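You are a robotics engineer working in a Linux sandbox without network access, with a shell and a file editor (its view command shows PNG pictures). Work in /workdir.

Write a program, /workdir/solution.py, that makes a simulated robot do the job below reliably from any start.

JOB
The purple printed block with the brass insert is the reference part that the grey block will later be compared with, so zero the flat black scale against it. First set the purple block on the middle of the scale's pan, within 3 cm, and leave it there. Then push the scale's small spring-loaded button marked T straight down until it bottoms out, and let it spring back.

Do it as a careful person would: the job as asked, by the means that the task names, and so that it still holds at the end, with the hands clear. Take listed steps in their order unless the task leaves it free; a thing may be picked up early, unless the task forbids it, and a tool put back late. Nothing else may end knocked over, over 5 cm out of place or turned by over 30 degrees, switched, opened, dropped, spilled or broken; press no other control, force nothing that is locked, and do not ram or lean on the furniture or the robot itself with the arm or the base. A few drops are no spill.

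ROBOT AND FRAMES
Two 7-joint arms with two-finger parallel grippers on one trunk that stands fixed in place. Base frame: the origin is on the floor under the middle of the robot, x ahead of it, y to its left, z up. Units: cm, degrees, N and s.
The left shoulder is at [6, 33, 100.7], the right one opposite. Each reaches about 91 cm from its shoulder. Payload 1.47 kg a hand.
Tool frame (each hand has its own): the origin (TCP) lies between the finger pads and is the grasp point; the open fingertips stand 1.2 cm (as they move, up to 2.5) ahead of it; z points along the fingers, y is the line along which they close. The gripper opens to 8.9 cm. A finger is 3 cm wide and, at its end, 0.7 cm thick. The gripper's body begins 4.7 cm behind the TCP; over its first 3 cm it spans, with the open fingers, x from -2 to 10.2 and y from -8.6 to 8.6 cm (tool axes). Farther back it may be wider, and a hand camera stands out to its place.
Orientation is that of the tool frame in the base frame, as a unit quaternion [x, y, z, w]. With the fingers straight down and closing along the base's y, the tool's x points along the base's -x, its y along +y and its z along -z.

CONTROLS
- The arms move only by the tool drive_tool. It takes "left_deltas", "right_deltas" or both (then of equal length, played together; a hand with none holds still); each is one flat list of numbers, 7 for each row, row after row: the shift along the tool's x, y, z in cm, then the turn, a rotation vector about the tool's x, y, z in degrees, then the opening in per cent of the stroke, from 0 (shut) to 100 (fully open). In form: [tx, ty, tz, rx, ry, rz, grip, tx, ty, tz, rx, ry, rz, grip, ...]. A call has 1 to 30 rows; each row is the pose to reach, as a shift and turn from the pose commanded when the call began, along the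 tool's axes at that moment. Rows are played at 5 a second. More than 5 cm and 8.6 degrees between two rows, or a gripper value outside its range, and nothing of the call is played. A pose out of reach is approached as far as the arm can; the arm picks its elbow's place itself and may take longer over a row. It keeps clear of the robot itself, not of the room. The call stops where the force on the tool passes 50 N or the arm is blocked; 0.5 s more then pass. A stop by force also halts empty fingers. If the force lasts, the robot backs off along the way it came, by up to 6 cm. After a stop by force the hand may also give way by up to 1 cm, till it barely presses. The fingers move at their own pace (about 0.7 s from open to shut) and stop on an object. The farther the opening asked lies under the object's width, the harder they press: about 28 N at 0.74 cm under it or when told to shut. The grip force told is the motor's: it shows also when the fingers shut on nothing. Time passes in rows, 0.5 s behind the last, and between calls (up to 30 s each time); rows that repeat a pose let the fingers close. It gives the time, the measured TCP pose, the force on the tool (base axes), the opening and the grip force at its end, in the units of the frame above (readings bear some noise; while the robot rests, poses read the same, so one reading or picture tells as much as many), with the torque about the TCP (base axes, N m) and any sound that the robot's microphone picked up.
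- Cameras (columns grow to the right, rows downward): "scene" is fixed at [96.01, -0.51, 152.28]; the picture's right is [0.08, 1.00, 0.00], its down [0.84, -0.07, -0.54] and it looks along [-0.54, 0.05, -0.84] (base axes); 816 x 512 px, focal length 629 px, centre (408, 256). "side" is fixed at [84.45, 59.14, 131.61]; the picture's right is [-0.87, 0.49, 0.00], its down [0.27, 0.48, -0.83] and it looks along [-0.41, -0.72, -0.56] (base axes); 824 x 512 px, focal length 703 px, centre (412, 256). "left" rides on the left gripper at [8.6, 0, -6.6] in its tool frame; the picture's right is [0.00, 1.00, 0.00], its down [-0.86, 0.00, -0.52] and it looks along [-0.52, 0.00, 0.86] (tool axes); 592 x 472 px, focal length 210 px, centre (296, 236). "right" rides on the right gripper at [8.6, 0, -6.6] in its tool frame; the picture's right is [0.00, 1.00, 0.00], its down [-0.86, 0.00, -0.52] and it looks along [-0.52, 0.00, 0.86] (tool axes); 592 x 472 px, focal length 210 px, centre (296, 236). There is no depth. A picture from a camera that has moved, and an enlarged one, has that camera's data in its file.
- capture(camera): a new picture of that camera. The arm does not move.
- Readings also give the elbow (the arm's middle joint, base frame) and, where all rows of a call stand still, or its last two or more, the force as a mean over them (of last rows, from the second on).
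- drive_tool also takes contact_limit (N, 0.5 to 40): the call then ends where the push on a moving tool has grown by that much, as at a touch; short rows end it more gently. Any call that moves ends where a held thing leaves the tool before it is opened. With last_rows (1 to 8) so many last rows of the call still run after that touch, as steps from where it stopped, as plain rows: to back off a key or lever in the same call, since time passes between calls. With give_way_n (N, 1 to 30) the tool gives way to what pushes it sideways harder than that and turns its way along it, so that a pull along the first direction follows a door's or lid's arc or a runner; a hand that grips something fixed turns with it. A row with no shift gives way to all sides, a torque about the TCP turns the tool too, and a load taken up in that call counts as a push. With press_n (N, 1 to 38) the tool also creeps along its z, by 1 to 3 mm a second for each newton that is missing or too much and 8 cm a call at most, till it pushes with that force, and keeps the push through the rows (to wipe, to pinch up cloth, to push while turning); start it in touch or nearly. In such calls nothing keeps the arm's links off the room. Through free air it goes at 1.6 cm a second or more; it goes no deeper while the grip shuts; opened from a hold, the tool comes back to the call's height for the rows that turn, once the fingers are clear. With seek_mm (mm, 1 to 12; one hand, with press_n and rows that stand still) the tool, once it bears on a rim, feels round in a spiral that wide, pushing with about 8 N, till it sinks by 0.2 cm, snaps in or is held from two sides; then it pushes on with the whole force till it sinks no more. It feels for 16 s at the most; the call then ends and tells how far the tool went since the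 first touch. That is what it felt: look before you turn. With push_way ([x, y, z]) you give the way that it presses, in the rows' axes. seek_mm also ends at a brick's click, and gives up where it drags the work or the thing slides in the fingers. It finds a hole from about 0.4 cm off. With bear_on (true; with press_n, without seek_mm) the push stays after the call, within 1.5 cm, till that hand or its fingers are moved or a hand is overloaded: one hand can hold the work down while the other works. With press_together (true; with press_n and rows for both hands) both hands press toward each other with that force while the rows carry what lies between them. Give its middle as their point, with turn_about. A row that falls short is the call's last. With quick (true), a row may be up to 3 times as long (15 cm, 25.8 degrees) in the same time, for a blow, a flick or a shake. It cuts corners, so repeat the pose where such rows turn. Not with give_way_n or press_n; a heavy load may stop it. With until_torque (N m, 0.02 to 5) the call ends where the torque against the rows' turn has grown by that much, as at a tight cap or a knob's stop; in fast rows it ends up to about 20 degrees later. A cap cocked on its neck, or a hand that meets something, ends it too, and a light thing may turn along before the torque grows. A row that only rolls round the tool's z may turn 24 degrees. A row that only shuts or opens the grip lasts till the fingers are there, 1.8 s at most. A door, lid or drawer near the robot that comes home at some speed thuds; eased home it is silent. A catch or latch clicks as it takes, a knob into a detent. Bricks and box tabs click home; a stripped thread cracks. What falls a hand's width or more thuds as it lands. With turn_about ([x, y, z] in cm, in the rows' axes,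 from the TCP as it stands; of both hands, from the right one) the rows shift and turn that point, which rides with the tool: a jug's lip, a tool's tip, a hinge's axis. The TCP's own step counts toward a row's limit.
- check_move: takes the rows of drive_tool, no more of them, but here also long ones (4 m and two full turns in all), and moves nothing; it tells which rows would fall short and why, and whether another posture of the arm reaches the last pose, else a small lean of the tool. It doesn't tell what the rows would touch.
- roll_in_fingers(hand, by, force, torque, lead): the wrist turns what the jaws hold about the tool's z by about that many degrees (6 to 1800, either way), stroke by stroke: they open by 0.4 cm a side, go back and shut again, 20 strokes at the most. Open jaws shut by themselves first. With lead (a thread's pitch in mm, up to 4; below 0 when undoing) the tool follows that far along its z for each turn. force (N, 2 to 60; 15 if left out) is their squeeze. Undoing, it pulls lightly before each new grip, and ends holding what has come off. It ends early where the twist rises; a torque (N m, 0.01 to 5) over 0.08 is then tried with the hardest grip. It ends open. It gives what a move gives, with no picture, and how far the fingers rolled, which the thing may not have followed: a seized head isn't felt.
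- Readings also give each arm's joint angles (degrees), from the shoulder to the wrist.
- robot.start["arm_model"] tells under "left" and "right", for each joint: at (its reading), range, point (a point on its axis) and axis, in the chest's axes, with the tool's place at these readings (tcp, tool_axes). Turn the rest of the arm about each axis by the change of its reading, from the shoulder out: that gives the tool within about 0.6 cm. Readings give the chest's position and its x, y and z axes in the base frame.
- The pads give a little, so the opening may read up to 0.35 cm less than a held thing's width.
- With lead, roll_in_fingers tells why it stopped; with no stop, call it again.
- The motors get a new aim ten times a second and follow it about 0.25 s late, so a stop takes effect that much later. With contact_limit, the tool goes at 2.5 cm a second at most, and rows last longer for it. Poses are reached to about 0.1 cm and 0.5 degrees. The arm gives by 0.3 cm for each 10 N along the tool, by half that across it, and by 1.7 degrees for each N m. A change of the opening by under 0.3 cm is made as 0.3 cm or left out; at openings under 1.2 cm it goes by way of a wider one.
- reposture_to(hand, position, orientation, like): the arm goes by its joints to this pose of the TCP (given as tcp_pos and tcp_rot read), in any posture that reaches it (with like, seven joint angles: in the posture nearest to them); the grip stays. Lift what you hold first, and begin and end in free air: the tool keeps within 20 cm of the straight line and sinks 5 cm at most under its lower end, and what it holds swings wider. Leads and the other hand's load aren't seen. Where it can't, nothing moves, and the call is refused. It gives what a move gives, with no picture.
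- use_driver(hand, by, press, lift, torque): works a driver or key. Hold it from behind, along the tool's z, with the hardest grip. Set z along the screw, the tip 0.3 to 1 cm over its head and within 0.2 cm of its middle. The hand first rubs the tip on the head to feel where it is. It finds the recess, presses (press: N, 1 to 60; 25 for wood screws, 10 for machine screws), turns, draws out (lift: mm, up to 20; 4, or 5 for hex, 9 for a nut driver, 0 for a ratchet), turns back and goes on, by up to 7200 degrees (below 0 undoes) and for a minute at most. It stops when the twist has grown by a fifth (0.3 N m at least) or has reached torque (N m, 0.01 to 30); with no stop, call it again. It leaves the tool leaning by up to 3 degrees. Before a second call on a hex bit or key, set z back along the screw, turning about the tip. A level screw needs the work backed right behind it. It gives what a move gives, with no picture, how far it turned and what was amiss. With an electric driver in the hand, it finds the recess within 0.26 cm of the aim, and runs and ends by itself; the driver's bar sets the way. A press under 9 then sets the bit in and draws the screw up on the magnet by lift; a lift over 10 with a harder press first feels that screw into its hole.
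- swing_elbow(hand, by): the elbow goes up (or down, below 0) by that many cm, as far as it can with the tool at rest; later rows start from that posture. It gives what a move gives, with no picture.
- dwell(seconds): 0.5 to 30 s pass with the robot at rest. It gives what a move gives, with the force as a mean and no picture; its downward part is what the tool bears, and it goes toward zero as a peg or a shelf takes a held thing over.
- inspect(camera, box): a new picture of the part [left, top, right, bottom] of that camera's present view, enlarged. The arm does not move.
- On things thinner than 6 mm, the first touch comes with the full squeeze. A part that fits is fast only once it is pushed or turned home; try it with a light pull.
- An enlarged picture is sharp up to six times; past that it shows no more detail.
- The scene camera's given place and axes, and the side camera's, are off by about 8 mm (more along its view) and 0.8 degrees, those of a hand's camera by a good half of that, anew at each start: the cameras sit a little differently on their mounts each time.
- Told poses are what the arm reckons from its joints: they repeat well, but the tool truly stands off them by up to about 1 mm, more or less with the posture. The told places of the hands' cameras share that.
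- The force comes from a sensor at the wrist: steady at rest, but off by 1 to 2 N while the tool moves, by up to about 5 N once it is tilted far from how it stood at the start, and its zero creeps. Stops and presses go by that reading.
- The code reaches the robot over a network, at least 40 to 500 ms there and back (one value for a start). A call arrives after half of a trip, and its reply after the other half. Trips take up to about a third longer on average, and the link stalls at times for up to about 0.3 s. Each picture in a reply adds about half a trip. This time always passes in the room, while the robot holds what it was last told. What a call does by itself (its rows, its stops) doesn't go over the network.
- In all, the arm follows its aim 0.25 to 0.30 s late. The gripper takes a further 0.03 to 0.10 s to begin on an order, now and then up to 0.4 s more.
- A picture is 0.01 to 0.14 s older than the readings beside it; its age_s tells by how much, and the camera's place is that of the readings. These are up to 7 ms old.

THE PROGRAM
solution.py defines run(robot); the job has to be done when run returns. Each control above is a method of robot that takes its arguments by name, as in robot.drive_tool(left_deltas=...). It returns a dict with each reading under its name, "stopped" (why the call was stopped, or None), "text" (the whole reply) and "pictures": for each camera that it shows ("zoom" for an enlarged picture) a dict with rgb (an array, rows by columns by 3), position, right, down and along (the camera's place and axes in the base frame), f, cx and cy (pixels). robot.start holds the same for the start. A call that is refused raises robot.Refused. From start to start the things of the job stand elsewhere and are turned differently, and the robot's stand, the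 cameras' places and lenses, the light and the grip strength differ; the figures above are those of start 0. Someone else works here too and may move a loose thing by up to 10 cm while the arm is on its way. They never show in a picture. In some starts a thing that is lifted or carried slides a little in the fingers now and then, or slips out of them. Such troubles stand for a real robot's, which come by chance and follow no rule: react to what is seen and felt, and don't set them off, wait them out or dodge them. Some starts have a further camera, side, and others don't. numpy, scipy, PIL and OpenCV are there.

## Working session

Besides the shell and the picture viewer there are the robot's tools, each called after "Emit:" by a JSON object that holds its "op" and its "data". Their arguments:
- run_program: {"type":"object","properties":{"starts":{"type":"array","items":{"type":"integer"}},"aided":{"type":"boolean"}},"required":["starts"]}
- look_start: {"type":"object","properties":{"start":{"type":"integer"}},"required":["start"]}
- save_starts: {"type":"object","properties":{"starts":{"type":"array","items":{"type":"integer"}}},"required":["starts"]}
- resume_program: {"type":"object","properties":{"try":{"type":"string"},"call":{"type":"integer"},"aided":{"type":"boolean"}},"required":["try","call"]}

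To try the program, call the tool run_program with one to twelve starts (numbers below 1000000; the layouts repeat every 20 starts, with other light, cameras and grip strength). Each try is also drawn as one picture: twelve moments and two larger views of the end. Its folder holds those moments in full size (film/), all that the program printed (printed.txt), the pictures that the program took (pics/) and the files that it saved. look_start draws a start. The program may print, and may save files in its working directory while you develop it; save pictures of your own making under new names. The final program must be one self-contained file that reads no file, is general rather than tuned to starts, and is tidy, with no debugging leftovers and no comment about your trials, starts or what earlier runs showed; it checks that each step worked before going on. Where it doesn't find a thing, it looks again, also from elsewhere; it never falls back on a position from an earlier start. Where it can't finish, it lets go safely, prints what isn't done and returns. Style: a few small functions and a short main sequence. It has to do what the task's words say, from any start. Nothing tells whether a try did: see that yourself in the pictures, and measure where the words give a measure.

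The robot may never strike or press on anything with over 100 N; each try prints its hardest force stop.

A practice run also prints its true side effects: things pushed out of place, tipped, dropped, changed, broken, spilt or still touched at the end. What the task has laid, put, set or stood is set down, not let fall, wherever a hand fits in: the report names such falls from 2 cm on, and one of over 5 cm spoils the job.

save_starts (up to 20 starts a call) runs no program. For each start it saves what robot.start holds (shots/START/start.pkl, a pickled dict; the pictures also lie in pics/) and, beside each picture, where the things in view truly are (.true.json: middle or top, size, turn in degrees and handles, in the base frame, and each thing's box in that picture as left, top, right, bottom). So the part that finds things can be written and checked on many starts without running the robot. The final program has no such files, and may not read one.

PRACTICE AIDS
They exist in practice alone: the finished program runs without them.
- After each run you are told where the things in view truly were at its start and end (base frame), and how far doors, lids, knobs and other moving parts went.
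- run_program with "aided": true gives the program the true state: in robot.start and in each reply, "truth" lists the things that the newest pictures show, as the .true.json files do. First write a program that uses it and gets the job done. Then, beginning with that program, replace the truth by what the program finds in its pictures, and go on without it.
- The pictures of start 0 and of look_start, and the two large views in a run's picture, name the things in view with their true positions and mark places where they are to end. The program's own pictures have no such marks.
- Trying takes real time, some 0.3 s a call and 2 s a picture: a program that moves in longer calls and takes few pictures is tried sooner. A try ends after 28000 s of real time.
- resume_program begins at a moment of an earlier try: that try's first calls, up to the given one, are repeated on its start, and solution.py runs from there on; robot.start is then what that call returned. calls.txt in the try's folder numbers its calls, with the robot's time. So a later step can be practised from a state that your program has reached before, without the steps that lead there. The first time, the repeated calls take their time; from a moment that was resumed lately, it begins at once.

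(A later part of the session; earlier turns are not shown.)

View /tmp/retry.png

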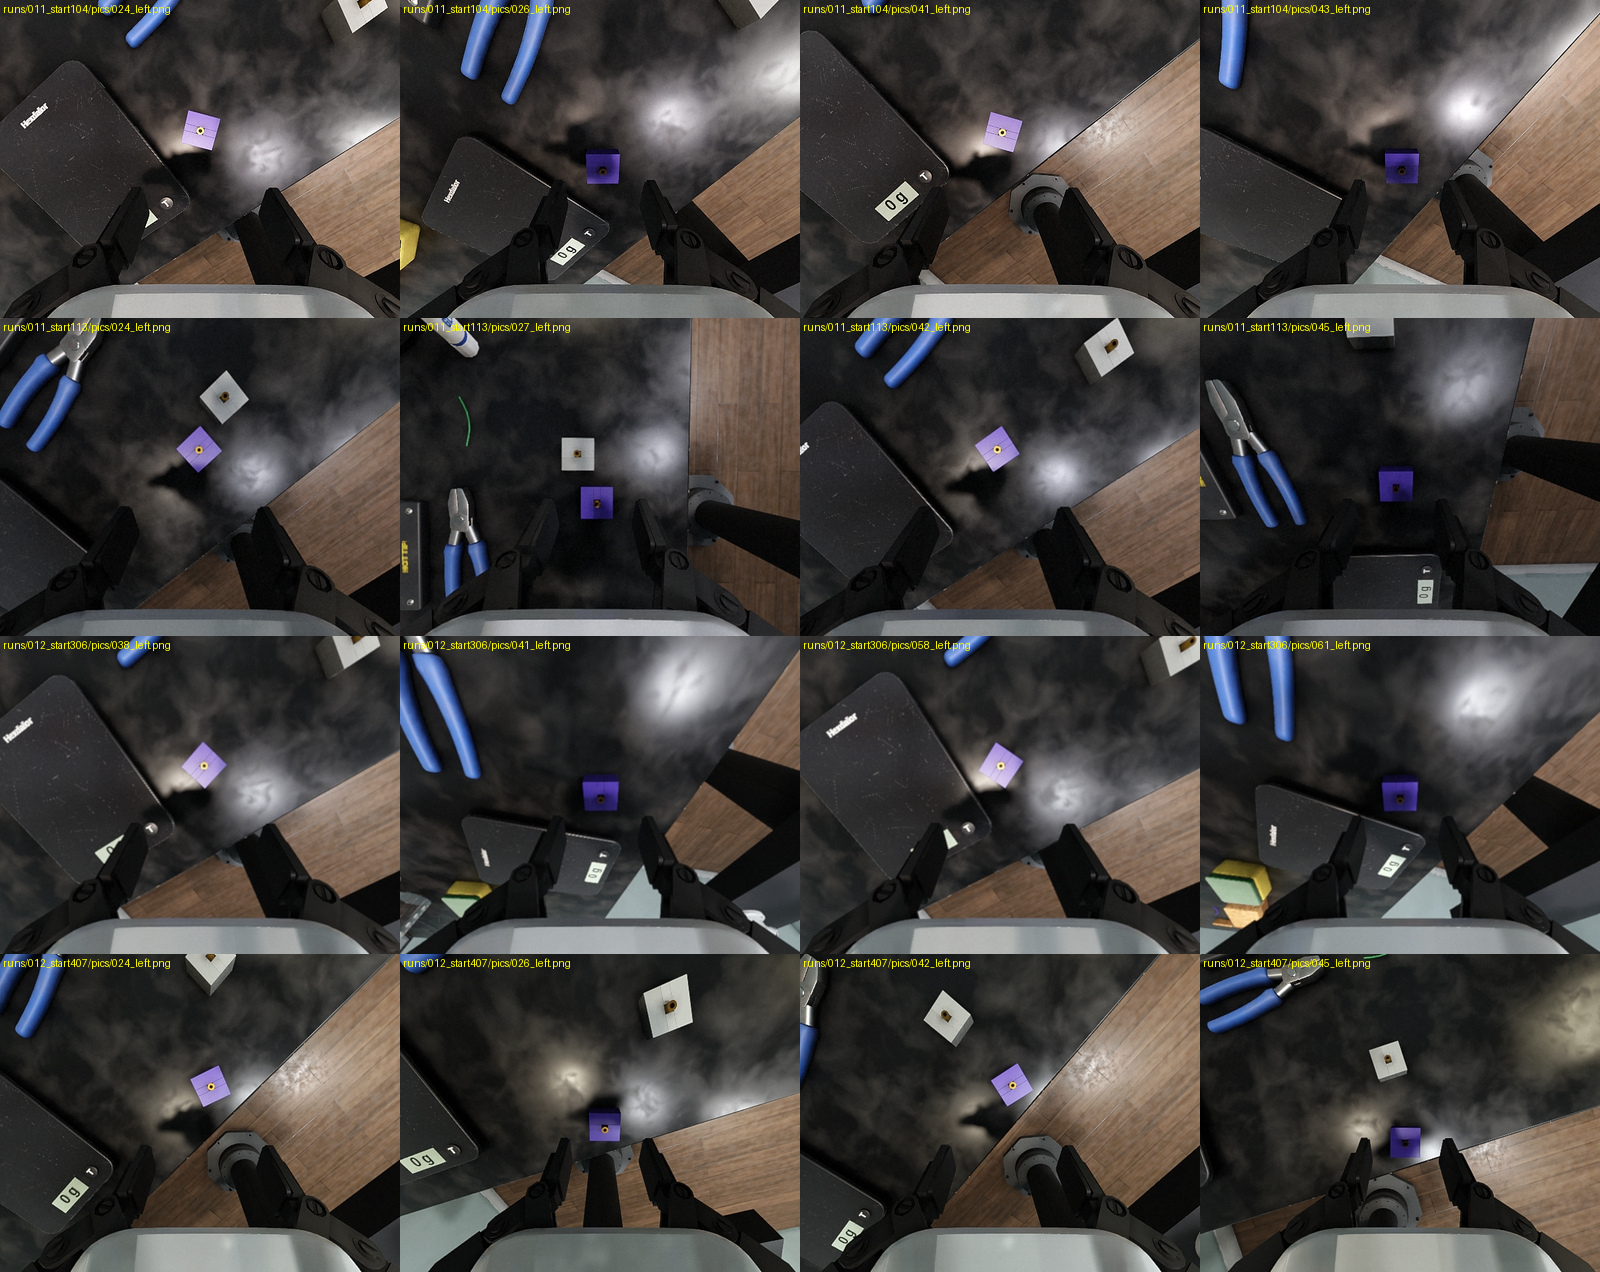

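View /tmp/retry2.png

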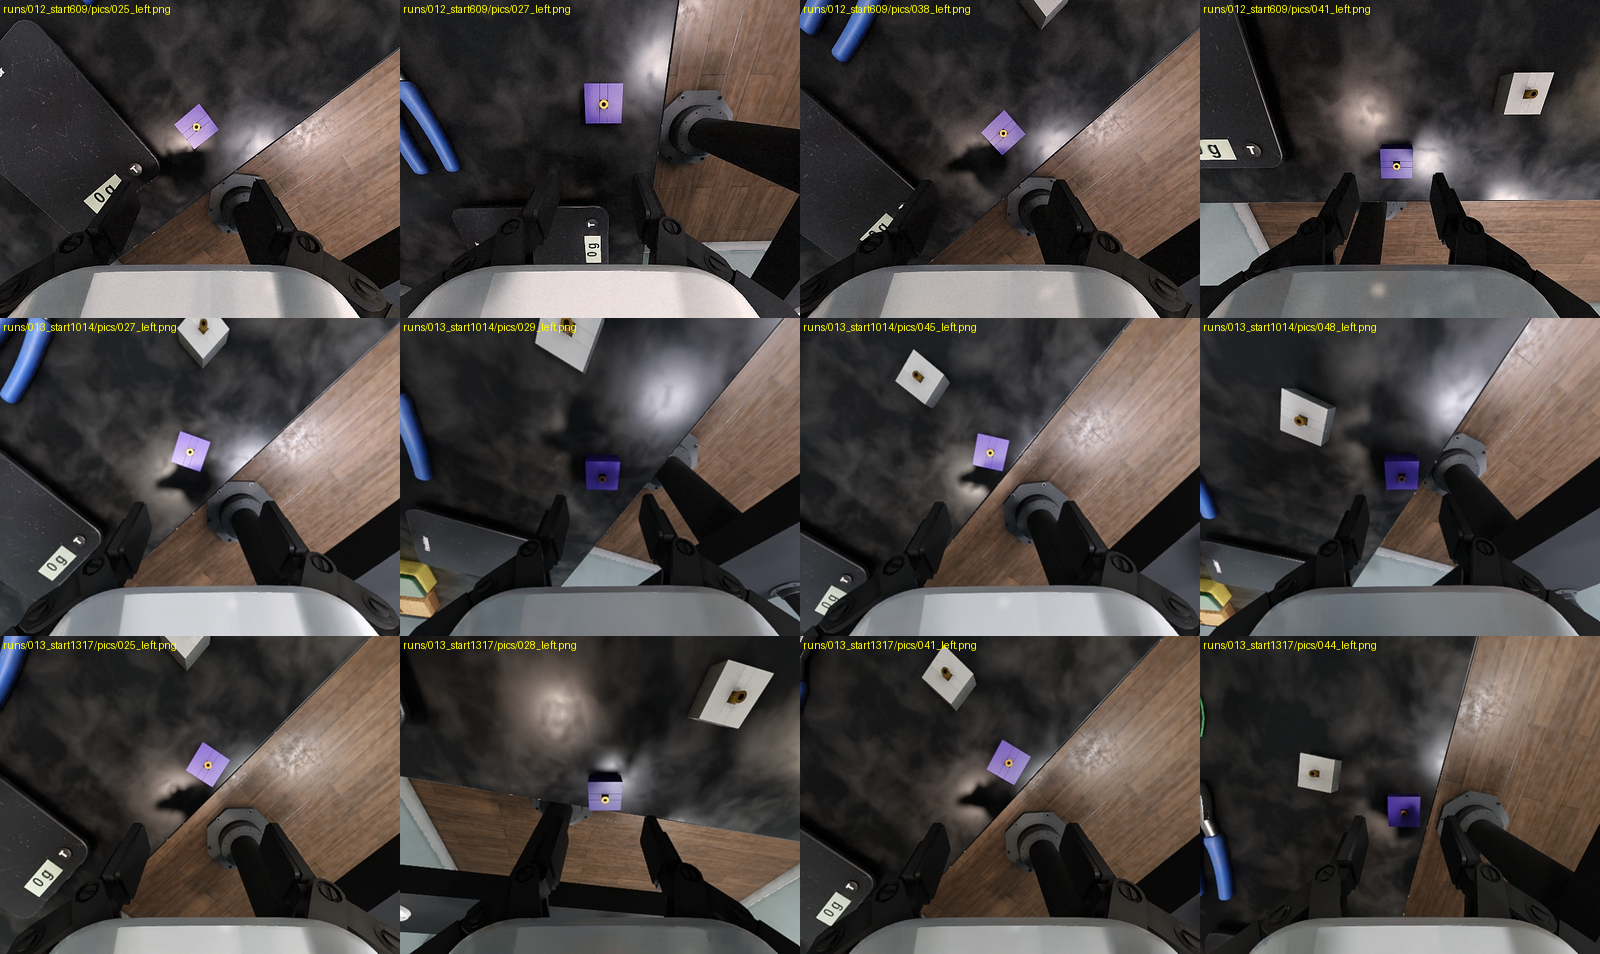

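```bash
cd /workdir && for d in runs/* shots/*; do [ -f $d/pics/000_side.png ] || echo "no side: $d"; done; cat > noside.py <<'EOF'


_run = run


def run(robot):
    robot.start["pictures"].pop("side", None)
    print("cameras:", list(robot.start["pictures"]))
    _run(robot)
EOF
cat main.py noside.py > solution.py && tail -12 solution.py
```

```text
        print(f"Not done: the scale is not zeroed against the purple block; {reason}.")
    for hand in hands:
        hand.park()


_run = run


def run(robot):
    robot.start["pictures"].pop("side", None)
    print("cameras:", list(robot.start["pictures"]))
    _run(robot)
```

Emit:
{"op": "run_program", "data": {"starts": [100,104,306,1317], "aided": true}}

```text
start 100: the program ran to its end; ended at 161 s after 88 calls; force stops 0; side effects: none; picture: runs/014_start100/film.png
truly, at the start (base frame, cm): printed block middle [55.4, -11.5, 76.0], turned 115.0 degrees; kitchen scale pan top [69.8, 10.0, 76.8], turned -90.0 degrees; kitchen scale tare button middle [59.4, 4.5, 76.9], slid to -0.0 (shut 0.0, open 0.2); large brass insert middle [55.4, -11.5, 77.2], slid to 0.0 (shut 0.0, open 0.6); kitchen scale middle [68.0, 10.0, 75.9], turned -90.0 degrees; large brass insert middle [65.0, -25.0, 77.2], slid to 0.0 (shut 0.0, open 0.6); printed block middle [65.0, -25.0, 76.0], turned -90.0 degrees; sponge middle [82.0, 27.0, 76.6]; pliers middle [78.7, -12.1, 75.8], turned -86.0 degrees
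truly, at the end (base frame, cm): printed block middle [69.7, 9.9, 77.8], turned 160.0 degrees; kitchen scale pan top [69.8, 10.0, 76.8], turned -90.0 degrees; kitchen scale tare button middle [59.4, 4.5, 76.9], slid to -0.0 (shut 0.0, open 0.2); 34 mm screw middle [62.0, -76.3, 75.2], turned -4.0 degrees; 35 mm screw middle [60.2, -77.4, 75.2], turned -19.0 degrees; brass standoff middle [55.5, -80.3, 75.2], turned -158.0 degrees; screw gauge middle [61.0, -79.8, 75.1], turned -40.0 degrees; small round motor middle [76.8, -67.4, 76.0], turned -88.0 degrees; glue stick middle [79.5, -39.0, 79.8], turned -90.0 degrees; 50 mm screw middle [68.6, -78.1, 75.2], turned -176.0 degrees; large brass insert middle [65.0, -25.0, 77.2], slid to 0.0 (shut 0.0, open 0.6); 48 mm screw middle [67.8, -79.2, 75.2], turned 168.0 degrees; purple spacer middle [75.8, -71.8, 75.3], turned -48.0 degrees; printed block middle [65.0, -25.0, 76.0], turned -90.0 degrees; sanding block middle [82.0, 42.0, 76.5], turned -86.0 degrees
truly, parts that move: kitchen scale tare button slides from 0 (shut) to 2 (open) mm: -0 at the start, -0 to 2 on the way, -0 at the end; large brass insert slides from 0 (shut) to 6 (open) mm: 0 at the start, 0 to 0 on the way, 0 at the end; press handle slides from 0 (shut) to 58 (open) mm: -0 at the start, -0 to -0 on the way, -0 at the end; insert press switch turns from -12 (shut) to 12 (open) degrees: -12 at the start, -12 to -12 on the way, -12 at the end
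cameras: ['scene', 'right', 'left']
Done: the purple block is on the middle of the pan and the scale shows zero.

start 104: the program ran to its end; ended at 122 s after 91 calls; force stops 0; side effects: none; picture: runs/014_start104/film.png
truly, at the start (base frame, cm): printed block middle [64.3, -9.5, 76.0], turned 130.0 degrees; kitchen scale pan top [69.8, 5.0, 76.8], turned -90.0 degrees; kitchen scale tare button middle [59.4, -0.5, 76.9], slid to -0.0 (shut 0.0, open 0.2); large brass insert middle [65.0, -30.0, 77.2], slid to 0.0 (shut 0.0, open 0.6); printed block middle [65.0, -30.0, 76.0], turned -90.0 degrees; large brass insert middle [64.3, -9.5, 77.2], slid to 0.0 (shut 0.0, open 0.6); kitchen scale middle [68.0, 5.0, 75.9], turned -90.0 degrees; pliers middle [78.7, -17.2, 75.8], turned -86.0 degrees; filament end middle [79.9, -34.5, 75.2], turned -82.0 degrees; sponge middle [82.0, 22.0, 76.6]; glue stick middle [79.5, -44.0, 79.8], turned -90.0 degrees; sanding block middle [82.0, 37.0, 76.5], turned -86.0 degrees; press handle middle [92.1, -17.0, 95.4], slid to -0.0 (shut 0.0, open 5.8)
truly, at the end (base frame, cm): printed block middle [69.7, 4.8, 77.8], turned 156.0 degrees; kitchen scale pan top [69.8, 5.0, 76.8], turned -90.0 degrees; kitchen scale tare button middle [59.4, -0.5, 76.9], slid to -0.0 (shut 0.0, open 0.2); large brass insert middle [65.0, -30.0, 77.2], slid to 0.0 (shut 0.0, open 0.6); printed block middle [65.0, -30.0, 76.0], turned -90.0 degrees; glue stick middle [79.5, -44.0, 79.8], turned -90.0 degrees; 34 mm screw middle [64.2, -78.5, 75.2], turned 51.0 degrees; 34 mm screw middle [62.0, -81.3, 75.2], turned -4.0 degrees; 35 mm screw middle [60.2, -82.4, 75.2], turned -19.0 degrees; brass standoff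 middle [55.5, -85.3, 75.2], turned -158.0 degrees; small round motor middle [76.8, -72.4, 76.0], turned -88.0 degrees; screw gauge middle [60.9, -84.8, 75.1], turned -40.0 degrees
truly, parts that move: kitchen scale tare button slides from 0 (shut) to 2 (open) mm: -0 at the start, -0 to 2 on the way, -0 at the end; large brass insert slides from 0 (shut) to 6 (open) mm: 0 at the start, 0 to 0 on the way, 0 at the end; press handle slides from 0 (shut) to 58 (open) mm: -0 at the start, -0 to -0 on the way, -0 at the end; insert press switch turns from -12 (shut) to 12 (open) degrees: -12 at the start, -12 to -12 on the way, -12 at the end; label maker power button slides from 0 (shut) to 2 (open) mm: -0 at the start, -0 to -0 on the way, -0 at the end
cameras: ['scene', 'right', 'left']
Done: the purple block is on the middle of the pan and the scale shows zero.

start 306: the program ran to its end; ended at 131 s after 81 calls; force stops 0; side effects: none; picture: runs/014_start306/film.png
truly, at the start (base frame, cm): printed block middle [57.5, -0.5, 76.0], turned 15.0 degrees; kitchen scale pan top [64.8, 15.0, 76.8], turned -90.0 degrees; kitchen scale tare button middle [54.4, 9.5, 76.9], slid to -0.0 (shut 0.0, open 0.2); large brass insert middle [60.0, -20.0, 77.2], slid to 0.0 (shut 0.0, open 0.6); printed block middle [60.0, -20.0, 76.0], turned -90.0 degrees; pliers middle [73.7, -7.2, 75.8], turned -86.0 degrees; filament end middle [74.9, -24.5, 75.2], turned -82.0 degrees; large brass insert middle [57.5, -0.5, 77.2], slid to 0.0 (shut 0.0, open 0.6); press handle middle [87.1, -7.0, 95.4], slid to -0.0 (shut 0.0, open 5.8); glue stick middle [74.5, -34.0, 79.8], turned -90.0 degrees; iron's lead middle [91.9, -2.7, 97.2]; failed print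 middle [89.0, -21.2, 75.6], turned -115.0 degrees; insert press switch middle [92.2, -11.1, 79.2], turned to -12.0 degrees (shut -12.0, open 12.0); steel parts dish middle [85.0, -37.5, 76.6], turned -90.0 degrees; kitchen scale middle [63.0, 15.0, 75.9], turned -90.0 degrees; label maker power button middle [80.2, -50.2, 79.0], slid to -0.0 (shut 0.0, open 0.2)
truly, at the end (base frame, cm): printed block middle [65.2, 14.7, 77.8], turned -17.0 degrees; kitchen scale pan top [64.8, 15.0, 76.8], turned -90.0 degrees; kitchen scale tare button middle [54.4, 9.5, 76.9], slid to -0.0 (shut 0.0, open 0.2); 34 mm screw middle [59.2, -68.5, 75.2], turned 51.0 degrees; 34 mm screw middle [57.0, -71.3, 75.2], turned -4.0 degrees; 35 mm screw middle [55.2, -72.4, 75.2], turned -19.0 degrees; brass standoff middle [50.5, -75.3, 75.2], turned -158.0 degrees; screw gauge middle [56.0, -74.8, 75.1], turned -40.0 degrees; small round motor middle [71.8, -62.4, 76.0], turned -88.0 degrees; 50 mm screw middle [63.5, -73.1, 75.2], turned -176.0 degrees; 48 mm screw middle [62.8, -74.2, 75.2], turned 168.0 degrees; purple spacer middle [70.8, -66.8, 75.3], turned -48.0 degrees; sanding block middle [77.0, 47.0, 76.5], turned -86.0 degrees; white gear middle [72.9, -70.9, 75.7], turned -108.0 degrees; glue stick middle [74.5, -34.0, 79.8], turned -90.0 degrees; label maker print button middle [81.6, -55.7, 79.0], slid to -0.0 (shut 0.0, open 0.2)
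truly, parts that move: kitchen scale tare button slides from 0 (shut) to 2 (open) mm: -0 at the start, -0 to 2 on the way, -0 at the end; large brass insert slides from 0 (shut) to 6 (open) mm: 0 at the start, 0 to 0 on the way, 0 at the end; press handle slides from 0 (shut) to 58 (open) mm: -0 at the start, -0 to -0 on the way, -0 at the end; insert press switch turns from -12 (shut) to 12 (open) degrees: -12 at the start, -12 to -12 on the way, -12 at the end; label maker power button slides from 0 (shut) to 2 (open) mm: -0 at the start, -0 to -0 on the way, -0 at the end; label maker print button slides from 0 (shut) to 2 (open) mm: -0 at the start, -0 to -0 on the way, -0 at the end; small printer door turns from 0 (shut) to 115 (open) degrees: 0 at the start, 0 to 0 on the way, 0 at the end
cameras: ['scene', 'right', 'left']
Done: the purple block is on the middle of the pan and the scale shows zero.

start 1317: the program ran to its end; ended at 98 s after 58 calls; force stops 0; side effects: none; picture: runs/014_start1317/film.png
truly, at the start (base frame, cm): printed block middle [53.8, -17.0, 76.0], turned 12.0 degrees; kitchen scale pan top [69.8, 10.0, 76.8], turned -90.0 degrees; kitchen scale tare button middle [59.4, 4.5, 76.9], slid to -0.0 (shut 0.0, open 0.2); large brass insert middle [53.8, -17.0, 77.2], slid to 0.0 (shut 0.0, open 0.6); large brass insert middle [65.0, -25.0, 77.2], slid to 0.0 (shut 0.0, open 0.6); printed block middle [65.0, -25.0, 76.0], turned -90.0 degrees; kitchen scale middle [68.0, 10.0, 75.9], turned -90.0 degrees
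truly, at the end (base frame, cm): printed block middle [69.7, 10.1, 77.8], turned -19.0 degrees; kitchen scale pan top [69.8, 10.0, 76.8], turned -90.0 degrees; kitchen scale tare button middle [59.4, 4.5, 76.9], slid to -0.0 (shut 0.0, open 0.2); 34 mm screw middle [64.2, -73.5, 75.2], turned 51.0 degrees; 34 mm screw middle [62.0, -76.3, 75.2], turned -4.0 degrees; 35 mm screw middle [60.2, -77.4, 75.2], turned -19.0 degrees; brass standoff middle [55.5, -80.3, 75.2], turned -158.0 degrees; screw gauge middle [60.9, -79.8, 75.1], turned -40.0 degrees; small round motor middle [76.8, -67.4, 76.0], turned -88.0 degrees; glue stick middle [79.5, -39.0, 79.8], turned -90.0 degrees; 50 mm screw middle [68.5, -78.1, 75.2], turned -176.0 degrees; large brass insert middle [65.0, -25.0, 77.2], slid to 0.0 (shut 0.0, open 0.6); 48 mm screw middle [67.8, -79.2, 75.2], turned 168.0 degrees; purple spacer middle [75.8, -71.8, 75.3], turned -48.0 degrees; printed block middle [65.0, -25.0, 76.0], turned -90.0 degrees; sanding block middle [82.0, 42.0, 76.5], turned -86.0 degrees
truly, parts that move: kitchen scale tare button slides from 0 (shut) to 2 (open) mm: -0 at the start, -0 to 2 on the way, -0 at the end; large brass insert slides from 0 (shut) to 6 (open) mm: 0 at the start, 0 to 0 on the way, 0 at the end; press handle slides from 0 (shut) to 58 (open) mm: -0 at the start, -0 to -0 on the way, -0 at the end
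cameras: ['scene', 'right', 'left']
Done: the purple block is on the middle of the pan and the scale shows zero.
```

```bash
cd /workdir && cp main.py solution.py && cmp solution.py runs/013_start912/solution.py && echo restored
```

```text
restored
```

Emit:
{"op": "run_program", "data": {"starts": [2000,2102,2204,2306,2408,2511,2613,2714,2817,2919]}}

```text
start 2000: the program ran to its end; ended at 123 s after 67 calls; force stops 0; side effects: none; picture: runs/015_start2000/film.png
truly, at the start (base frame, cm): printed block middle [55.4, -11.5, 76.0], turned 115.0 degrees; kitchen scale pan top [69.8, 10.0, 76.8], turned -90.0 degrees; kitchen scale tare button middle [59.4, 4.5, 76.9], slid to -0.0 (shut 0.0, open 0.2); large brass insert middle [55.4, -11.5, 77.2], slid to 0.0 (shut 0.0, open 0.6); large brass insert middle [65.0, -25.0, 77.2], slid to 0.0 (shut 0.0, open 0.6); printed block middle [65.0, -25.0, 76.0], turned -90.0 degrees; pliers middle [78.7, -12.1, 75.8], turned -86.0 degrees; kitchen scale middle [68.0, 10.0, 75.9], turned -90.0 degrees; filament end middle [79.9, -29.4, 75.2], turned -82.0 degrees; glue stick middle [79.5, -39.0, 79.8], turned -90.0 degrees; press handle middle [92.1, -12.0, 95.4], slid to -0.0 (shut 0.0, open 5.8)
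truly, at the end (base frame, cm): printed block middle [70.1, 9.8, 77.8], turned 70.0 degrees; kitchen scale pan top [69.8, 10.0, 76.8], turned -90.0 degrees; kitchen scale tare button middle [59.4, 4.5, 76.9], slid to -0.0 (shut 0.0, open 0.2); 34 mm screw middle [62.0, -76.3, 75.2], turned -4.0 degrees; brass standoff middle [55.5, -80.3, 75.2], turned -158.0 degrees; screw gauge middle [61.0, -79.8, 75.1], turned -40.0 degrees; small round motor middle [76.8, -67.4, 76.0], turned -88.0 degrees; glue stick middle [79.5, -39.0, 79.8], turned -90.0 degrees; 50 mm screw middle [68.6, -78.1, 75.2], turned -176.0 degrees; large brass insert middle [65.0, -25.0, 77.2], slid to 0.0 (shut 0.0, open 0.6); 48 mm screw middle [67.8, -79.2, 75.2], turned 168.0 degrees; purple spacer middle [75.8, -71.8, 75.3], turned -48.0 degrees; printed block middle [65.0, -25.0, 76.0], turned -90.0 degrees; sanding block middle [82.0, 42.0, 76.5], turned -86.0 degrees
truly, parts that move: kitchen scale tare button slides from 0 (shut) to 2 (open) mm: -0 at the start, -0 to 2 on the way, -0 at the end; large brass insert slides from 0 (shut) to 6 (open) mm: 0 at the start, 0 to 0 on the way, 0 at the end; press handle slides from 0 (shut) to 58 (open) mm: -0 at the start, -0 to -0 on the way, -0 at the end; label maker power button slides from 0 (shut) to 2 (open) mm: -0 at the start, -0 to -0 on the way, -0 at the end; insert press switch turns from -12 (shut) to 12 (open) degrees: -12 at the start, -12 to -12 on the way, -12 at the end
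Done: the purple block is on the middle of the pan and the scale shows zero.

start 2102: the program ran to its end; ended at 96 s after 64 calls; force stops 0; side effects: none; picture: runs/015_start2102/film.png
truly, at the start (base frame, cm): printed block middle [64.4, -12.8, 76.0], turned -138.0 degrees; kitchen scale pan top [74.8, 10.0, 76.8], turned -90.0 degrees; kitchen scale tare button middle [64.4, 4.5, 76.9], slid to -0.0 (shut 0.0, open 0.2); large brass insert middle [64.4, -12.8, 77.2], slid to 0.0 (shut 0.0, open 0.6); large brass insert middle [70.0, -25.0, 77.2], slid to 0.0 (shut 0.0, open 0.6); printed block middle [70.0, -25.0, 76.0], turned -90.0 degrees; pliers middle [83.7, -12.2, 75.8], turned -86.0 degrees; filament end middle [84.9, -29.5, 75.2], turned -82.0 degrees; kitchen scale middle [73.0, 10.0, 75.9], turned -90.0 degrees; glue stick middle [84.5, -39.0, 79.8], turned -90.0 degrees
truly, at the end (base frame, cm): printed block middle [74.8, 10.0, 77.8], turned -108.0 degrees; kitchen scale pan top [74.8, 10.0, 76.8], turned -90.0 degrees; kitchen scale tare button middle [64.4, 4.5, 76.9], slid to -0.0 (shut 0.0, open 0.2); screw gauge middle [65.9, -79.8, 75.1], turned -40.0 degrees; large brass insert middle [70.0, -25.0, 77.2], slid to 0.0 (shut 0.0, open 0.6); small round motor middle [81.8, -67.4, 76.0], turned -88.0 degrees
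truly, parts that move: kitchen scale tare button slides from 0 (shut) to 2 (open) mm: -0 at the start, -0 to 2 on the way, -0 at the end; large brass insert slides from 0 (shut) to 6 (open) mm: 0 at the start, 0 to 0 on the way, 0 at the end; press handle slides from 0 (shut) to 58 (open) mm: -0 at the start, -0 to -0 on the way, -0 at the end; insert press switch turns from -12 (shut) to 12 (open) degrees: -12 at the start, -12 to -12 on the way, -12 at the end
Done: the purple block is on the middle of the pan and the scale shows zero.

start 2204: the program ran to its end; ended at 87 s after 53 calls; force stops 0; side effects: none; picture: runs/015_start2204/film.png
truly, at the start (base frame, cm): printed block middle [64.3, -9.5, 76.0], turned 130.0 degrees; kitchen scale pan top [69.8, 5.0, 76.8], turned -90.0 degrees; kitchen scale tare button middle [59.4, -0.5, 76.9], slid to -0.0 (shut 0.0, open 0.2); large brass insert middle [65.0, -30.0, 77.2], slid to 0.0 (shut 0.0, open 0.6); large brass insert middle [64.3, -9.5, 77.2], slid to 0.0 (shut 0.0, open 0.6); printed block middle [65.0, -30.0, 76.0], turned -90.0 degrees; kitchen scale middle [68.0, 5.0, 75.9], turned -90.0 degrees
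truly, at the end (base frame, cm): printed block middle [69.7, 5.1, 77.8], turned 156.0 degrees; kitchen scale pan top [69.8, 5.0, 76.8], turned -90.0 degrees; kitchen scale tare button middle [59.4, -0.5, 76.9], slid to -0.0 (shut 0.0, open 0.2); large brass insert middle [65.0, -30.0, 77.2], slid to 0.0 (shut 0.0, open 0.6); printed block middle [65.0, -30.0, 76.0], turned -90.0 degrees; glue stick middle [79.5, -44.0, 79.8], turned -90.0 degrees; 34 mm screw middle [62.0, -81.3, 75.2], turned -4.0 degrees; 35 mm screw middle [60.2, -82.4, 75.2], turned -19.0 degrees; brass standoff middle [55.5, -85.3, 75.2], turned -158.0 degrees; steel drive gear middle [73.5, -74.4, 75.4], turned -60.0 degrees; small round motor middle [76.8, -72.4, 76.0], turned -88.0 degrees; screw gauge middle [60.9, -84.8, 75.1], turned -40.0 degrees; label maker power button middle [85.2, -60.2, 79.0], slid to -0.0 (shut 0.0, open 0.2)
truly, parts that move: kitchen scale tare button slides from 0 (shut) to 2 (open) mm: -0 at the start, -0 to 2 on the way, -0 at the end; large brass insert slides from 0 (shut) to 6 (open) mm: 0 at the start, 0 to 0 on the way, 0 at the end; label maker power button slides from 0 (shut) to 2 (open) mm: -0 at the start, -0 to -0 on the way, -0 at the end; press handle slides from 0 (shut) to 58 (open) mm: -0 at the start, -0 to -0 on the way, -0 at the end; insert press switch turns from -12 (shut) to 12 (open) degrees: -12 at the start, -12 to -12 on the way, -12 at the end
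Done: the purple block is on the middle of the pan and the scale shows zero.

start 2306: the program ran to its end; ended at 104 s after 69 calls; force stops 0; side effects: none; picture: runs/015_start2306/film.png
truly, at the start (base frame, cm): printed block middle [57.5, -0.5, 76.0], turned 15.0 degrees; kitchen scale pan top [64.8, 15.0, 76.8], turned -90.0 degrees; kitchen scale tare button middle [54.4, 9.5, 76.9], slid to -0.0 (shut 0.0, open 0.2); large brass insert middle [57.5, -0.5, 77.2], slid to 0.0 (shut 0.0, open 0.6); large brass insert middle [60.0, -20.0, 77.2], slid to 0.0 (shut 0.0, open 0.6); printed block middle [60.0, -20.0, 76.0], turned -90.0 degrees; pliers middle [73.7, -7.2, 75.8], turned -86.0 degrees; kitchen scale middle [63.0, 15.0, 75.9], turned -90.0 degrees; filament end middle [74.9, -24.5, 75.2], turned -82.0 degrees; glue stick middle [74.5, -34.0, 79.8], turned -90.0 degrees; press handle middle [87.1, -7.0, 95.4], slid to -0.0 (shut 0.0, open 5.8)
truly, at the end (base frame, cm): printed block middle [63.8, 15.3, 77.8], turned 73.0 degrees; kitchen scale pan top [64.8, 15.0, 76.8], turned -90.0 degrees; kitchen scale tare button middle [54.4, 9.5, 76.9], slid to -0.0 (shut 0.0, open 0.2); 34 mm screw middle [57.0, -71.3, 75.2], turned -4.0 degrees; 35 mm screw middle [55.2, -72.4, 75.2], turned -19.0 degrees; brass standoff middle [50.5, -75.3, 75.2], turned -158.0 degrees; steel drive gear middle [68.5, -64.4, 75.4], turned -60.0 degrees; screw gauge middle [56.0, -74.8, 75.1], turned -40.0 degrees; small round motor middle [71.8, -62.4, 76.0], turned -88.0 degrees; 50 mm screw middle [63.5, -73.1, 75.2], turned -176.0 degrees; 48 mm screw middle [62.8, -74.2, 75.2], turned 168.0 degrees; purple spacer middle [70.8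, -66.8, 75.3], turned -48.0 degrees; sanding block middle [77.0, 47.0, 76.5], turned -86.0 degrees; white gear middle [72.9, -70.9, 75.7], turned -108.0 degrees; glue stick middle [74.5, -34.0, 79.8], turned -90.0 degrees; label maker print button middle [81.6, -55.7, 79.0], slid to -0.0 (shut 0.0, open 0.2)
truly, parts that move: kitchen scale tare button slides from 0 (shut) to 2 (open) mm: -0 at the start, -0 to 2 on the way, -0 at the end; large brass insert slides from 0 (shut) to 6 (open) mm: 0 at the start, 0 to 0 on the way, 0 at the end; press handle slides from 0 (shut) to 58 (open) mm: -0 at the start, -0 to -0 on the way, -0 at the end; label maker power button slides from 0 (shut) to 2 (open) mm: -0 at the start, -0 to -0 on the way, -0 at the end; label maker print button slides from 0 (shut) to 2 (open) mm: -0 at the start, -0 to -0 on the way, -0 at the end; insert press switch turns from -12 (shut) to 12 (open) degrees: -12 at the start, -12 to -12 on the way, -12 at the end
Done: the purple block is on the middle of the pan and the scale shows zero.

start 2408: the program ran to its end; ended at 112 s after 81 calls; force stops 0; side effects: none; picture: runs/015_start2408/film.png
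truly, at the start (base frame, cm): printed block middle [48.6, -21.3, 76.0], turned 93.0 degrees; kitchen scale pan top [64.8, 10.0, 76.8], turned -90.0 degrees; kitchen scale tare button middle [54.4, 4.5, 76.9], slid to -0.0 (shut 0.0, open 0.2); brass standoff middle [50.5, -80.3, 75.2], turned -158.0 degrees; 34 mm screw middle [57.0, -76.3, 75.2], turned -4.0 degrees; kitchen scale middle [63.0, 10.0, 75.9], turned -90.0 degrees; screw gauge middle [56.0, -79.8, 75.1], turned -40.0 degrees; 48 mm screw middle [62.8, -79.2, 75.2], turned 168.0 degrees; 50 mm screw middle [63.6, -78.1, 75.2], turned -176.0 degrees; steel drive gear middle [68.5, -69.4, 75.4], turned -60.0 degrees; small round motor middle [71.8, -67.4, 76.0], turned -88.0 degrees; purple spacer middle [70.8, -71.8, 75.3], turned -48.0 degrees; printer print button middle [44.4, -101.0, 79.6], slid to -0.0 (shut 0.0, open 0.2); sponge middle [77.0, 27.0, 76.6]
truly, at the end (base frame, cm): printed block middle [64.8, 10.0, 77.8], turned 69.0 degrees; kitchen scale pan top [64.8, 10.0, 76.8], turned -90.0 degrees; kitchen scale tare button middle [54.4, 4.5, 76.9], slid to -0.0 (shut 0.0, open 0.2); 34 mm screw middle [59.3, -73.5, 75.2], turned 51.0 degrees; 34 mm screw middle [57.0, -76.3, 75.2], turned -4.0 degrees; 35 mm screw middle [55.2, -77.4, 75.2], turned -19.0 degrees; steel drive gear middle [68.5, -69.4, 75.4], turned -60.0 degrees; glue stick middle [74.5, -39.0, 79.8], turned -90.0 degrees; brass standoff middle [50.5, -80.3, 75.2], turned -158.0 degrees; small round motor middle [71.8, -67.4, 76.0], turned -88.0 degrees; screw gauge middle [56.0, -79.8, 75.1], turned -40.0 degrees; 50 mm screw middle [63.6, -78.1, 75.2], turned -176.0 degrees; purple spacer middle [70.8, -71.8,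 75.3], turned -48.0 degrees; label maker power button middle [80.2, -55.2, 79.0], slid to -0.0 (shut 0.0, open 0.2); 48 mm screw middle [62.8, -79.2, 75.2], turned 168.0 degrees; large brass insert middle [60.0, -25.0, 77.2], slid to 0.0 (shut 0.0, open 0.6)
truly, parts that move: kitchen scale tare button slides from 0 (shut) to 2 (open) mm: -0 at the start, -0 to 2 on the way, -0 at the end; printer print button slides from 0 (shut) to 2 (open) mm: -0 at the start, -0 to -0 on the way, -0 at the end; large brass insert slides from 0 (shut) to 6 (open) mm: 0 at the start, 0 to 0 on the way, 0 at the end; press handle slides from 0 (shut) to 58 (open) mm: -0 at the start, -0 to -0 on the way, -0 at the end; insert press switch turns from -12 (shut) to 12 (open) degrees: -12 at the start, -12 to -12 on the way, -12 at the end; label maker power button slides from 0 (shut) to 2 (open) mm: -0 at the start, -0 to -0 on the way, -0 at the end
Done: the purple block is on the middle of the pan and the scale shows zero.

start 2511: the program ran to its end; ended at 74 s after 53 calls; force stops 0; side effects: none; picture: runs/015_start2511/film.png
truly, at the start (base frame, cm): printed block middle [64.6, -2.0, 76.0], turned 9.0 degrees; kitchen scale pan top [69.8, 15.0, 76.8], turned -90.0 degrees; kitchen scale tare button middle [59.4, 9.5, 76.9], slid to -0.0 (shut 0.0, open 0.2); large brass insert middle [64.6, -2.0, 77.2], slid to 0.0 (shut 0.0, open 0.6); large brass insert middle [65.0, -20.0, 77.2], slid to 0.0 (shut 0.0, open 0.6); printed block middle [65.0, -20.0, 76.0], turned -90.0 degrees; kitchen scale middle [68.0, 15.0, 75.9], turned -90.0 degrees; pliers middle [78.7, -7.1, 75.8], turned -86.0 degrees
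truly, at the end (base frame, cm): printed block middle [69.6, 15.1, 77.8], turned 74.0 degrees; kitchen scale pan top [69.8, 15.0, 76.8], turned -90.0 degrees; kitchen scale tare button middle [59.4, 9.5, 76.9], slid to -0.0 (shut 0.0, open 0.2); 34 mm screw middle [64.3, -68.5, 75.2], turned 51.0 degrees; 35 mm screw middle [60.2, -72.4, 75.2], turned -19.0 degrees; 34 mm screw middle [62.0, -71.3, 75.2], turned -4.0 degrees; brass standoff middle [55.5, -75.3, 75.2], turned -158.0 degrees; screw gauge middle [61.0, -74.8, 75.1], turned -40.0 degrees; steel drive gear middle [73.5, -64.4, 75.4], turned -60.0 degrees; 50 mm screw middle [68.6, -73.1, 75.2], turned -176.0 degrees; 48 mm screw middle [67.8, -74.2, 75.2], turned 168.0 degrees; small round motor middle [76.8, -62.4, 76.0], turned -88.0 degrees; purple spacer middle [75.8, -66.8, 75.3], turned -48.0 degrees; sanding block middle [82.0, 47.0, 76.5], turned -86.0 degrees; white gear middle [77.9, -70.9, 75.7], turned -108.0 degrees; glue stick middle [79.5, -34.0, 79.8], turned -90.0 degrees
truly, parts that move: kitchen scale tare button slides from 0 (shut) to 2 (open) mm: -0 at the start, -0 to 2 on the way, -0 at the end; large brass insert slides from 0 (shut) to 6 (open) mm: 0 at the start, 0 to 0 on the way, 0 at the end; press handle slides from 0 (shut) to 58 (open) mm: -0 at the start, -0 to -0 on the way, -0 at the end; insert press switch turns from -12 (shut) to 12 (open) degrees: -12 at the start, -12 to -12 on the way, -12 at the end
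Done: the purple block is on the middle of the pan and the scale shows zero.

start 2613: the program ran to its end; ended at 100 s after 68 calls; force stops 0; side effects: none; picture: runs/015_start2613/film.png
truly, at the start (base frame, cm): printed block middle [62.7, -19.2, 76.0], turned -180.0 degrees; kitchen scale pan top [69.8, 10.0, 76.8], turned -90.0 degrees; kitchen scale tare button middle [59.4, 4.5, 76.9], slid to -0.0 (shut 0.0, open 0.2); large brass insert middle [62.7, -19.2, 77.2], slid to 0.0 (shut 0.0, open 0.6); large brass insert middle [65.0, -25.0, 77.2], slid to 0.0 (shut 0.0, open 0.6); printed block middle [65.0, -25.0, 76.0], turned -90.0 degrees; kitchen scale middle [68.0, 10.0, 75.9], turned -90.0 degrees; sponge middle [82.0, 27.0, 76.6]; pliers middle [78.7, -12.1, 75.8], turned -86.0 degrees; sanding block middle [82.0, 42.0, 76.5], turned -86.0 degrees; filament end middle [79.9, -29.4, 75.2], turned -82.0 degrees; glue stick middle [79.5, -39.0, 79.8], turned -90.0 degrees; press handle middle [92.1, -12.0, 95.4], slid to -0.0 (shut 0.0, open 5.8); lab beaker middle [97.0, 34.0, 79.7], turned -90.0 degrees; printed cup middle [99.0, 24.0, 78.5], turned -90.0 degrees
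truly, at the end (base frame, cm): printed block middle [69.8, 9.9, 77.8], turned -110.0 degrees; kitchen scale pan top [69.8, 10.0, 76.8], turned -90.0 degrees; kitchen scale tare button middle [59.4, 4.5, 76.9], slid to -0.0 (shut 0.0, open 0.2); 35 mm screw middle [60.2, -77.4, 75.2], turned -19.0 degrees; brass standoff middle [55.5, -80.3, 75.2], turned -158.0 degrees; screw gauge middle [61.0, -79.8, 75.1], turned -40.0 degrees; small round motor middle [76.8, -67.4, 76.0], turned -88.0 degrees; glue stick middle [79.5, -39.0, 79.8], turned -90.0 degrees; 50 mm screw middle [68.6, -78.1, 75.2], turned -176.0 degrees; large brass insert middle [65.0, -25.0, 77.2], slid to 0.0 (shut 0.0, open 0.6); purple spacer middle [75.8, -71.8, 75.3], turned -48.0 degrees; printed block middle [65.0, -25.0, 76.0], turned -90.0 degrees; sanding block middle [82.0, 42.0, 76.5], turned -86.0 degrees
truly, parts that move: kitchen scale tare button slides from 0 (shut) to 2 (open) mm: -0 at the start, -0 to 2 on the way, -0 at the end; large brass insert slides from 0 (shut) to 6 (open) mm: 0 at the start, 0 to 0 on the way, 0 at the end; press handle slides from 0 (shut) to 58 (open) mm: -0 at the start, -0 to -0 on the way, -0 at the end; label maker power button slides from 0 (shut) to 2 (open) mm: -0 at the start, -0 to -0 on the way, -0 at the end; insert press switch turns from -12 (shut) to 12 (open) degrees: -12 at the start, -12 to -12 on the way, -12 at the end
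Done: the purple block is on the middle of the pan and the scale shows zero.

start 2714: the program ran to its end; ended at 94 s after 61 calls; force stops 0; side effects: none; picture: runs/015_start2714/film.png
truly, at the start (base frame, cm): printed block middle [52.1, -10.1, 76.0], turned 26.0 degrees; kitchen scale pan top [64.8, 15.0, 76.8], turned -90.0 degrees; kitchen scale tare button middle [54.4, 9.5, 76.9], slid to -0.0 (shut 0.0, open 0.2); large brass insert middle [60.0, -20.0, 77.2], slid to 0.0 (shut 0.0, open 0.6); printed block middle [60.0, -20.0, 76.0], turned -90.0 degrees; glue stick middle [74.5, -34.0, 79.8], turned -90.0 degrees; large brass insert middle [52.1, -10.1, 77.2], slid to 0.0 (shut 0.0, open 0.6); filament end middle [74.9, -24.5, 75.2], turned -82.0 degrees; kitchen scale middle [63.0, 15.0, 75.9], turned -90.0 degrees; sponge middle [77.0, 32.0, 76.6]; pliers middle [73.7, -7.2, 75.8], turned -86.0 degrees; sanding block middle [77.0, 47.0, 76.5], turned -86.0 degrees; press handle middle [87.1, -7.0, 95.4], slid to -0.0 (shut 0.0, open 5.8); steel parts dish middle [85.0, -37.5, 76.6], turned -90.0 degrees; failed print middle [89.0, -21.2, 75.6], turned -115.0 degrees; label maker power button middle [80.2, -50.2, 79.0], slid to -0.0 (shut 0.0, open 0.2)
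truly, at the end (base frame, cm): printed block middle [64.8, 15.1, 77.8], turned 73.0 degrees; kitchen scale pan top [64.8, 15.0, 76.8], turned -90.0 degrees; kitchen scale tare button middle [54.4, 9.5, 76.9], slid to -0.0 (shut 0.0, open 0.2); 34 mm screw middle [59.2, -68.5, 75.2], turned 51.0 degrees; 34 mm screw middle [57.0, -71.3, 75.2], turned -4.0 degrees; 35 mm screw middle [55.2, -72.4, 75.2], turned -19.0 degrees; brass standoff middle [50.5, -75.3, 75.2], turned -158.0 degrees; steel drive gear middle [68.5, -64.4, 75.4], turned -60.0 degrees; screw gauge middle [56.0, -74.8, 75.1], turned -40.0 degrees; small round motor middle [71.8, -62.4, 76.0], turned -88.0 degrees; 50 mm screw middle [63.5, -73.1, 75.2], turned -176.0 degrees; 48 mm screw middle [62.8, -74.2, 75.2], turned 168.0 degrees; purple spacer middle [70.8, -66.8, 75.3], turned -48.0 degrees; sanding block middle [77.0, 47.0, 76.5], turned -86.0 degrees; white gear middle [72.9, -70.9, 75.7], turned -108.0 degrees; label maker power button middle [80.2, -50.2, 79.0], slid to -0.0 (shut 0.0, open 0.2)
truly, parts that move: kitchen scale tare button slides from 0 (shut) to 2 (open) mm: -0 at the start, -0 to 2 on the way, -0 at the end; large brass insert slides from 0 (shut) to 6 (open) mm: 0 at the start, 0 to 0 on the way, 0 at the end; press handle slides from 0 (shut) to 58 (open) mm: -0 at the start, -0 to -0 on the way, -0 at the end; label maker power button slides from 0 (shut) to 2 (open) mm: -0 at the start, -0 to -0 on the way, -0 at the end; label maker print button slides from 0 (shut) to 2 (open) mm: -0 at the start, -0 to -0 on the way, -0 at the end
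Done: the purple block is on the middle of the pan and the scale shows zero.

start 2817: the program ran to its end; ended at 91 s after 61 calls; force stops 0; side effects: none; picture: runs/015_start2817/film.png
truly, at the start (base frame, cm): printed block middle [53.8, -17.0, 76.0], turned 12.0 degrees; kitchen scale pan top [69.8, 10.0, 76.8], turned -90.0 degrees; kitchen scale tare button middle [59.4, 4.5, 76.9], slid to -0.0 (shut 0.0, open 0.2); large brass insert middle [53.8, -17.0, 77.2], slid to 0.0 (shut 0.0, open 0.6); large brass insert middle [65.0, -25.0, 77.2], slid to 0.0 (shut 0.0, open 0.6); printed block middle [65.0, -25.0, 76.0], turned -90.0 degrees; kitchen scale middle [68.0, 10.0, 75.9], turned -90.0 degrees; pliers middle [78.7, -12.2, 75.8], turned -86.0 degrees; filament end middle [79.9, -29.5, 75.2], turned -82.0 degrees; glue stick middle [79.5, -39.0, 79.8], turned -90.0 degrees
truly, at the end (base frame, cm): printed block middle [69.9, 9.8, 77.8], turned -20.0 degrees; kitchen scale pan top [69.8, 10.0, 76.8], turned -90.0 degrees; kitchen scale tare button middle [59.4, 4.5, 76.9], slid to -0.0 (shut 0.0, open 0.2); 35 mm screw middle [60.2, -77.4, 75.2], turned -19.0 degrees; brass standoff middle [55.5, -80.3, 75.2], turned -158.0 degrees; screw gauge middle [60.9, -79.8, 75.1], turned -40.0 degrees; small round motor middle [76.8, -67.4, 76.0], turned -88.0 degrees; glue stick middle [79.5, -39.0, 79.8], turned -90.0 degrees; 50 mm screw middle [68.5, -78.1, 75.2], turned -176.0 degrees; large brass insert middle [65.0, -25.0, 77.2], slid to 0.0 (shut 0.0, open 0.6); purple spacer middle [75.8, -71.8, 75.3], turned -48.0 degrees; printed block middle [65.0, -25.0, 76.0], turned -90.0 degrees; sanding block middle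 [82.0, 42.0, 76.5], turned -86.0 degrees
truly, parts that move: kitchen scale tare button slides from 0 (shut) to 2 (open) mm: -0 at the start, -0 to 2 on the way, -0 at the end; large brass insert slides from 0 (shut) to 6 (open) mm: 0 at the start, 0 to 0 on the way, 0 at the end; press handle slides from 0 (shut) to 58 (open) mm: -0 at the start, -0 to -0 on the way, -0 at the end; insert press switch turns from -12 (shut) to 12 (open) degrees: -12 at the start, -12 to -12 on the way, -12 at the end
Done: the purple block is on the middle of the pan and the scale shows zero.

start 2919: the program ran to its end; ended at 139 s after 85 calls; force stops 0; side effects: none; picture: runs/015_start2919/film.png
truly, at the start (base frame, cm): printed block middle [59.8, -13.4, 76.0], turned 11.0 degrees; kitchen scale pan top [74.8, 10.0, 76.8], turned -90.0 degrees; kitchen scale tare button middle [64.4, 4.5, 76.9], slid to -0.0 (shut 0.0, open 0.2); large brass insert middle [59.8, -13.4, 77.2], slid to 0.0 (shut 0.0, open 0.6); large brass insert middle [70.0, -25.0, 77.2], slid to 0.0 (shut 0.0, open 0.6); printed block middle [70.0, -25.0, 76.0], turned -90.0 degrees; kitchen scale middle [73.0, 10.0, 75.9], turned -90.0 degrees; pliers middle [83.7, -12.2, 75.8], turned -86.0 degrees; filament end middle [84.9, -29.5, 75.2], turned -82.0 degrees
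truly, at the end (base frame, cm): printed block middle [74.8, 10.0, 77.8], turned 71.0 degrees; kitchen scale pan top [74.8, 10.0, 76.8], turned -90.0 degrees; kitchen scale tare button middle [64.4, 4.5, 76.9], slid to -0.0 (shut 0.0, open 0.2); screw gauge middle [65.9, -79.8, 75.1], turned -40.0 degrees; large brass insert middle [70.0, -25.0, 77.2], slid to 0.0 (shut 0.0, open 0.6); small round motor middle [81.8, -67.4, 76.0], turned -88.0 degrees
truly, parts that move: kitchen scale tare button slides from 0 (shut) to 2 (open) mm: -0 at the start, -0 to 2 on the way, -0 at the end; large brass insert slides from 0 (shut) to 6 (open) mm: 0 at the start, 0 to 0 on the way, 0 at the end; press handle slides from 0 (shut) to 58 (open) mm: -0 at the start, -0 to -0 on the way, -0 at the end; insert press switch turns from -12 (shut) to 12 (open) degrees: -12 at the start, -12 to -12 on the way, -12 at the end
Done: the purple block is on the middle of the pan and the scale shows zero.
```

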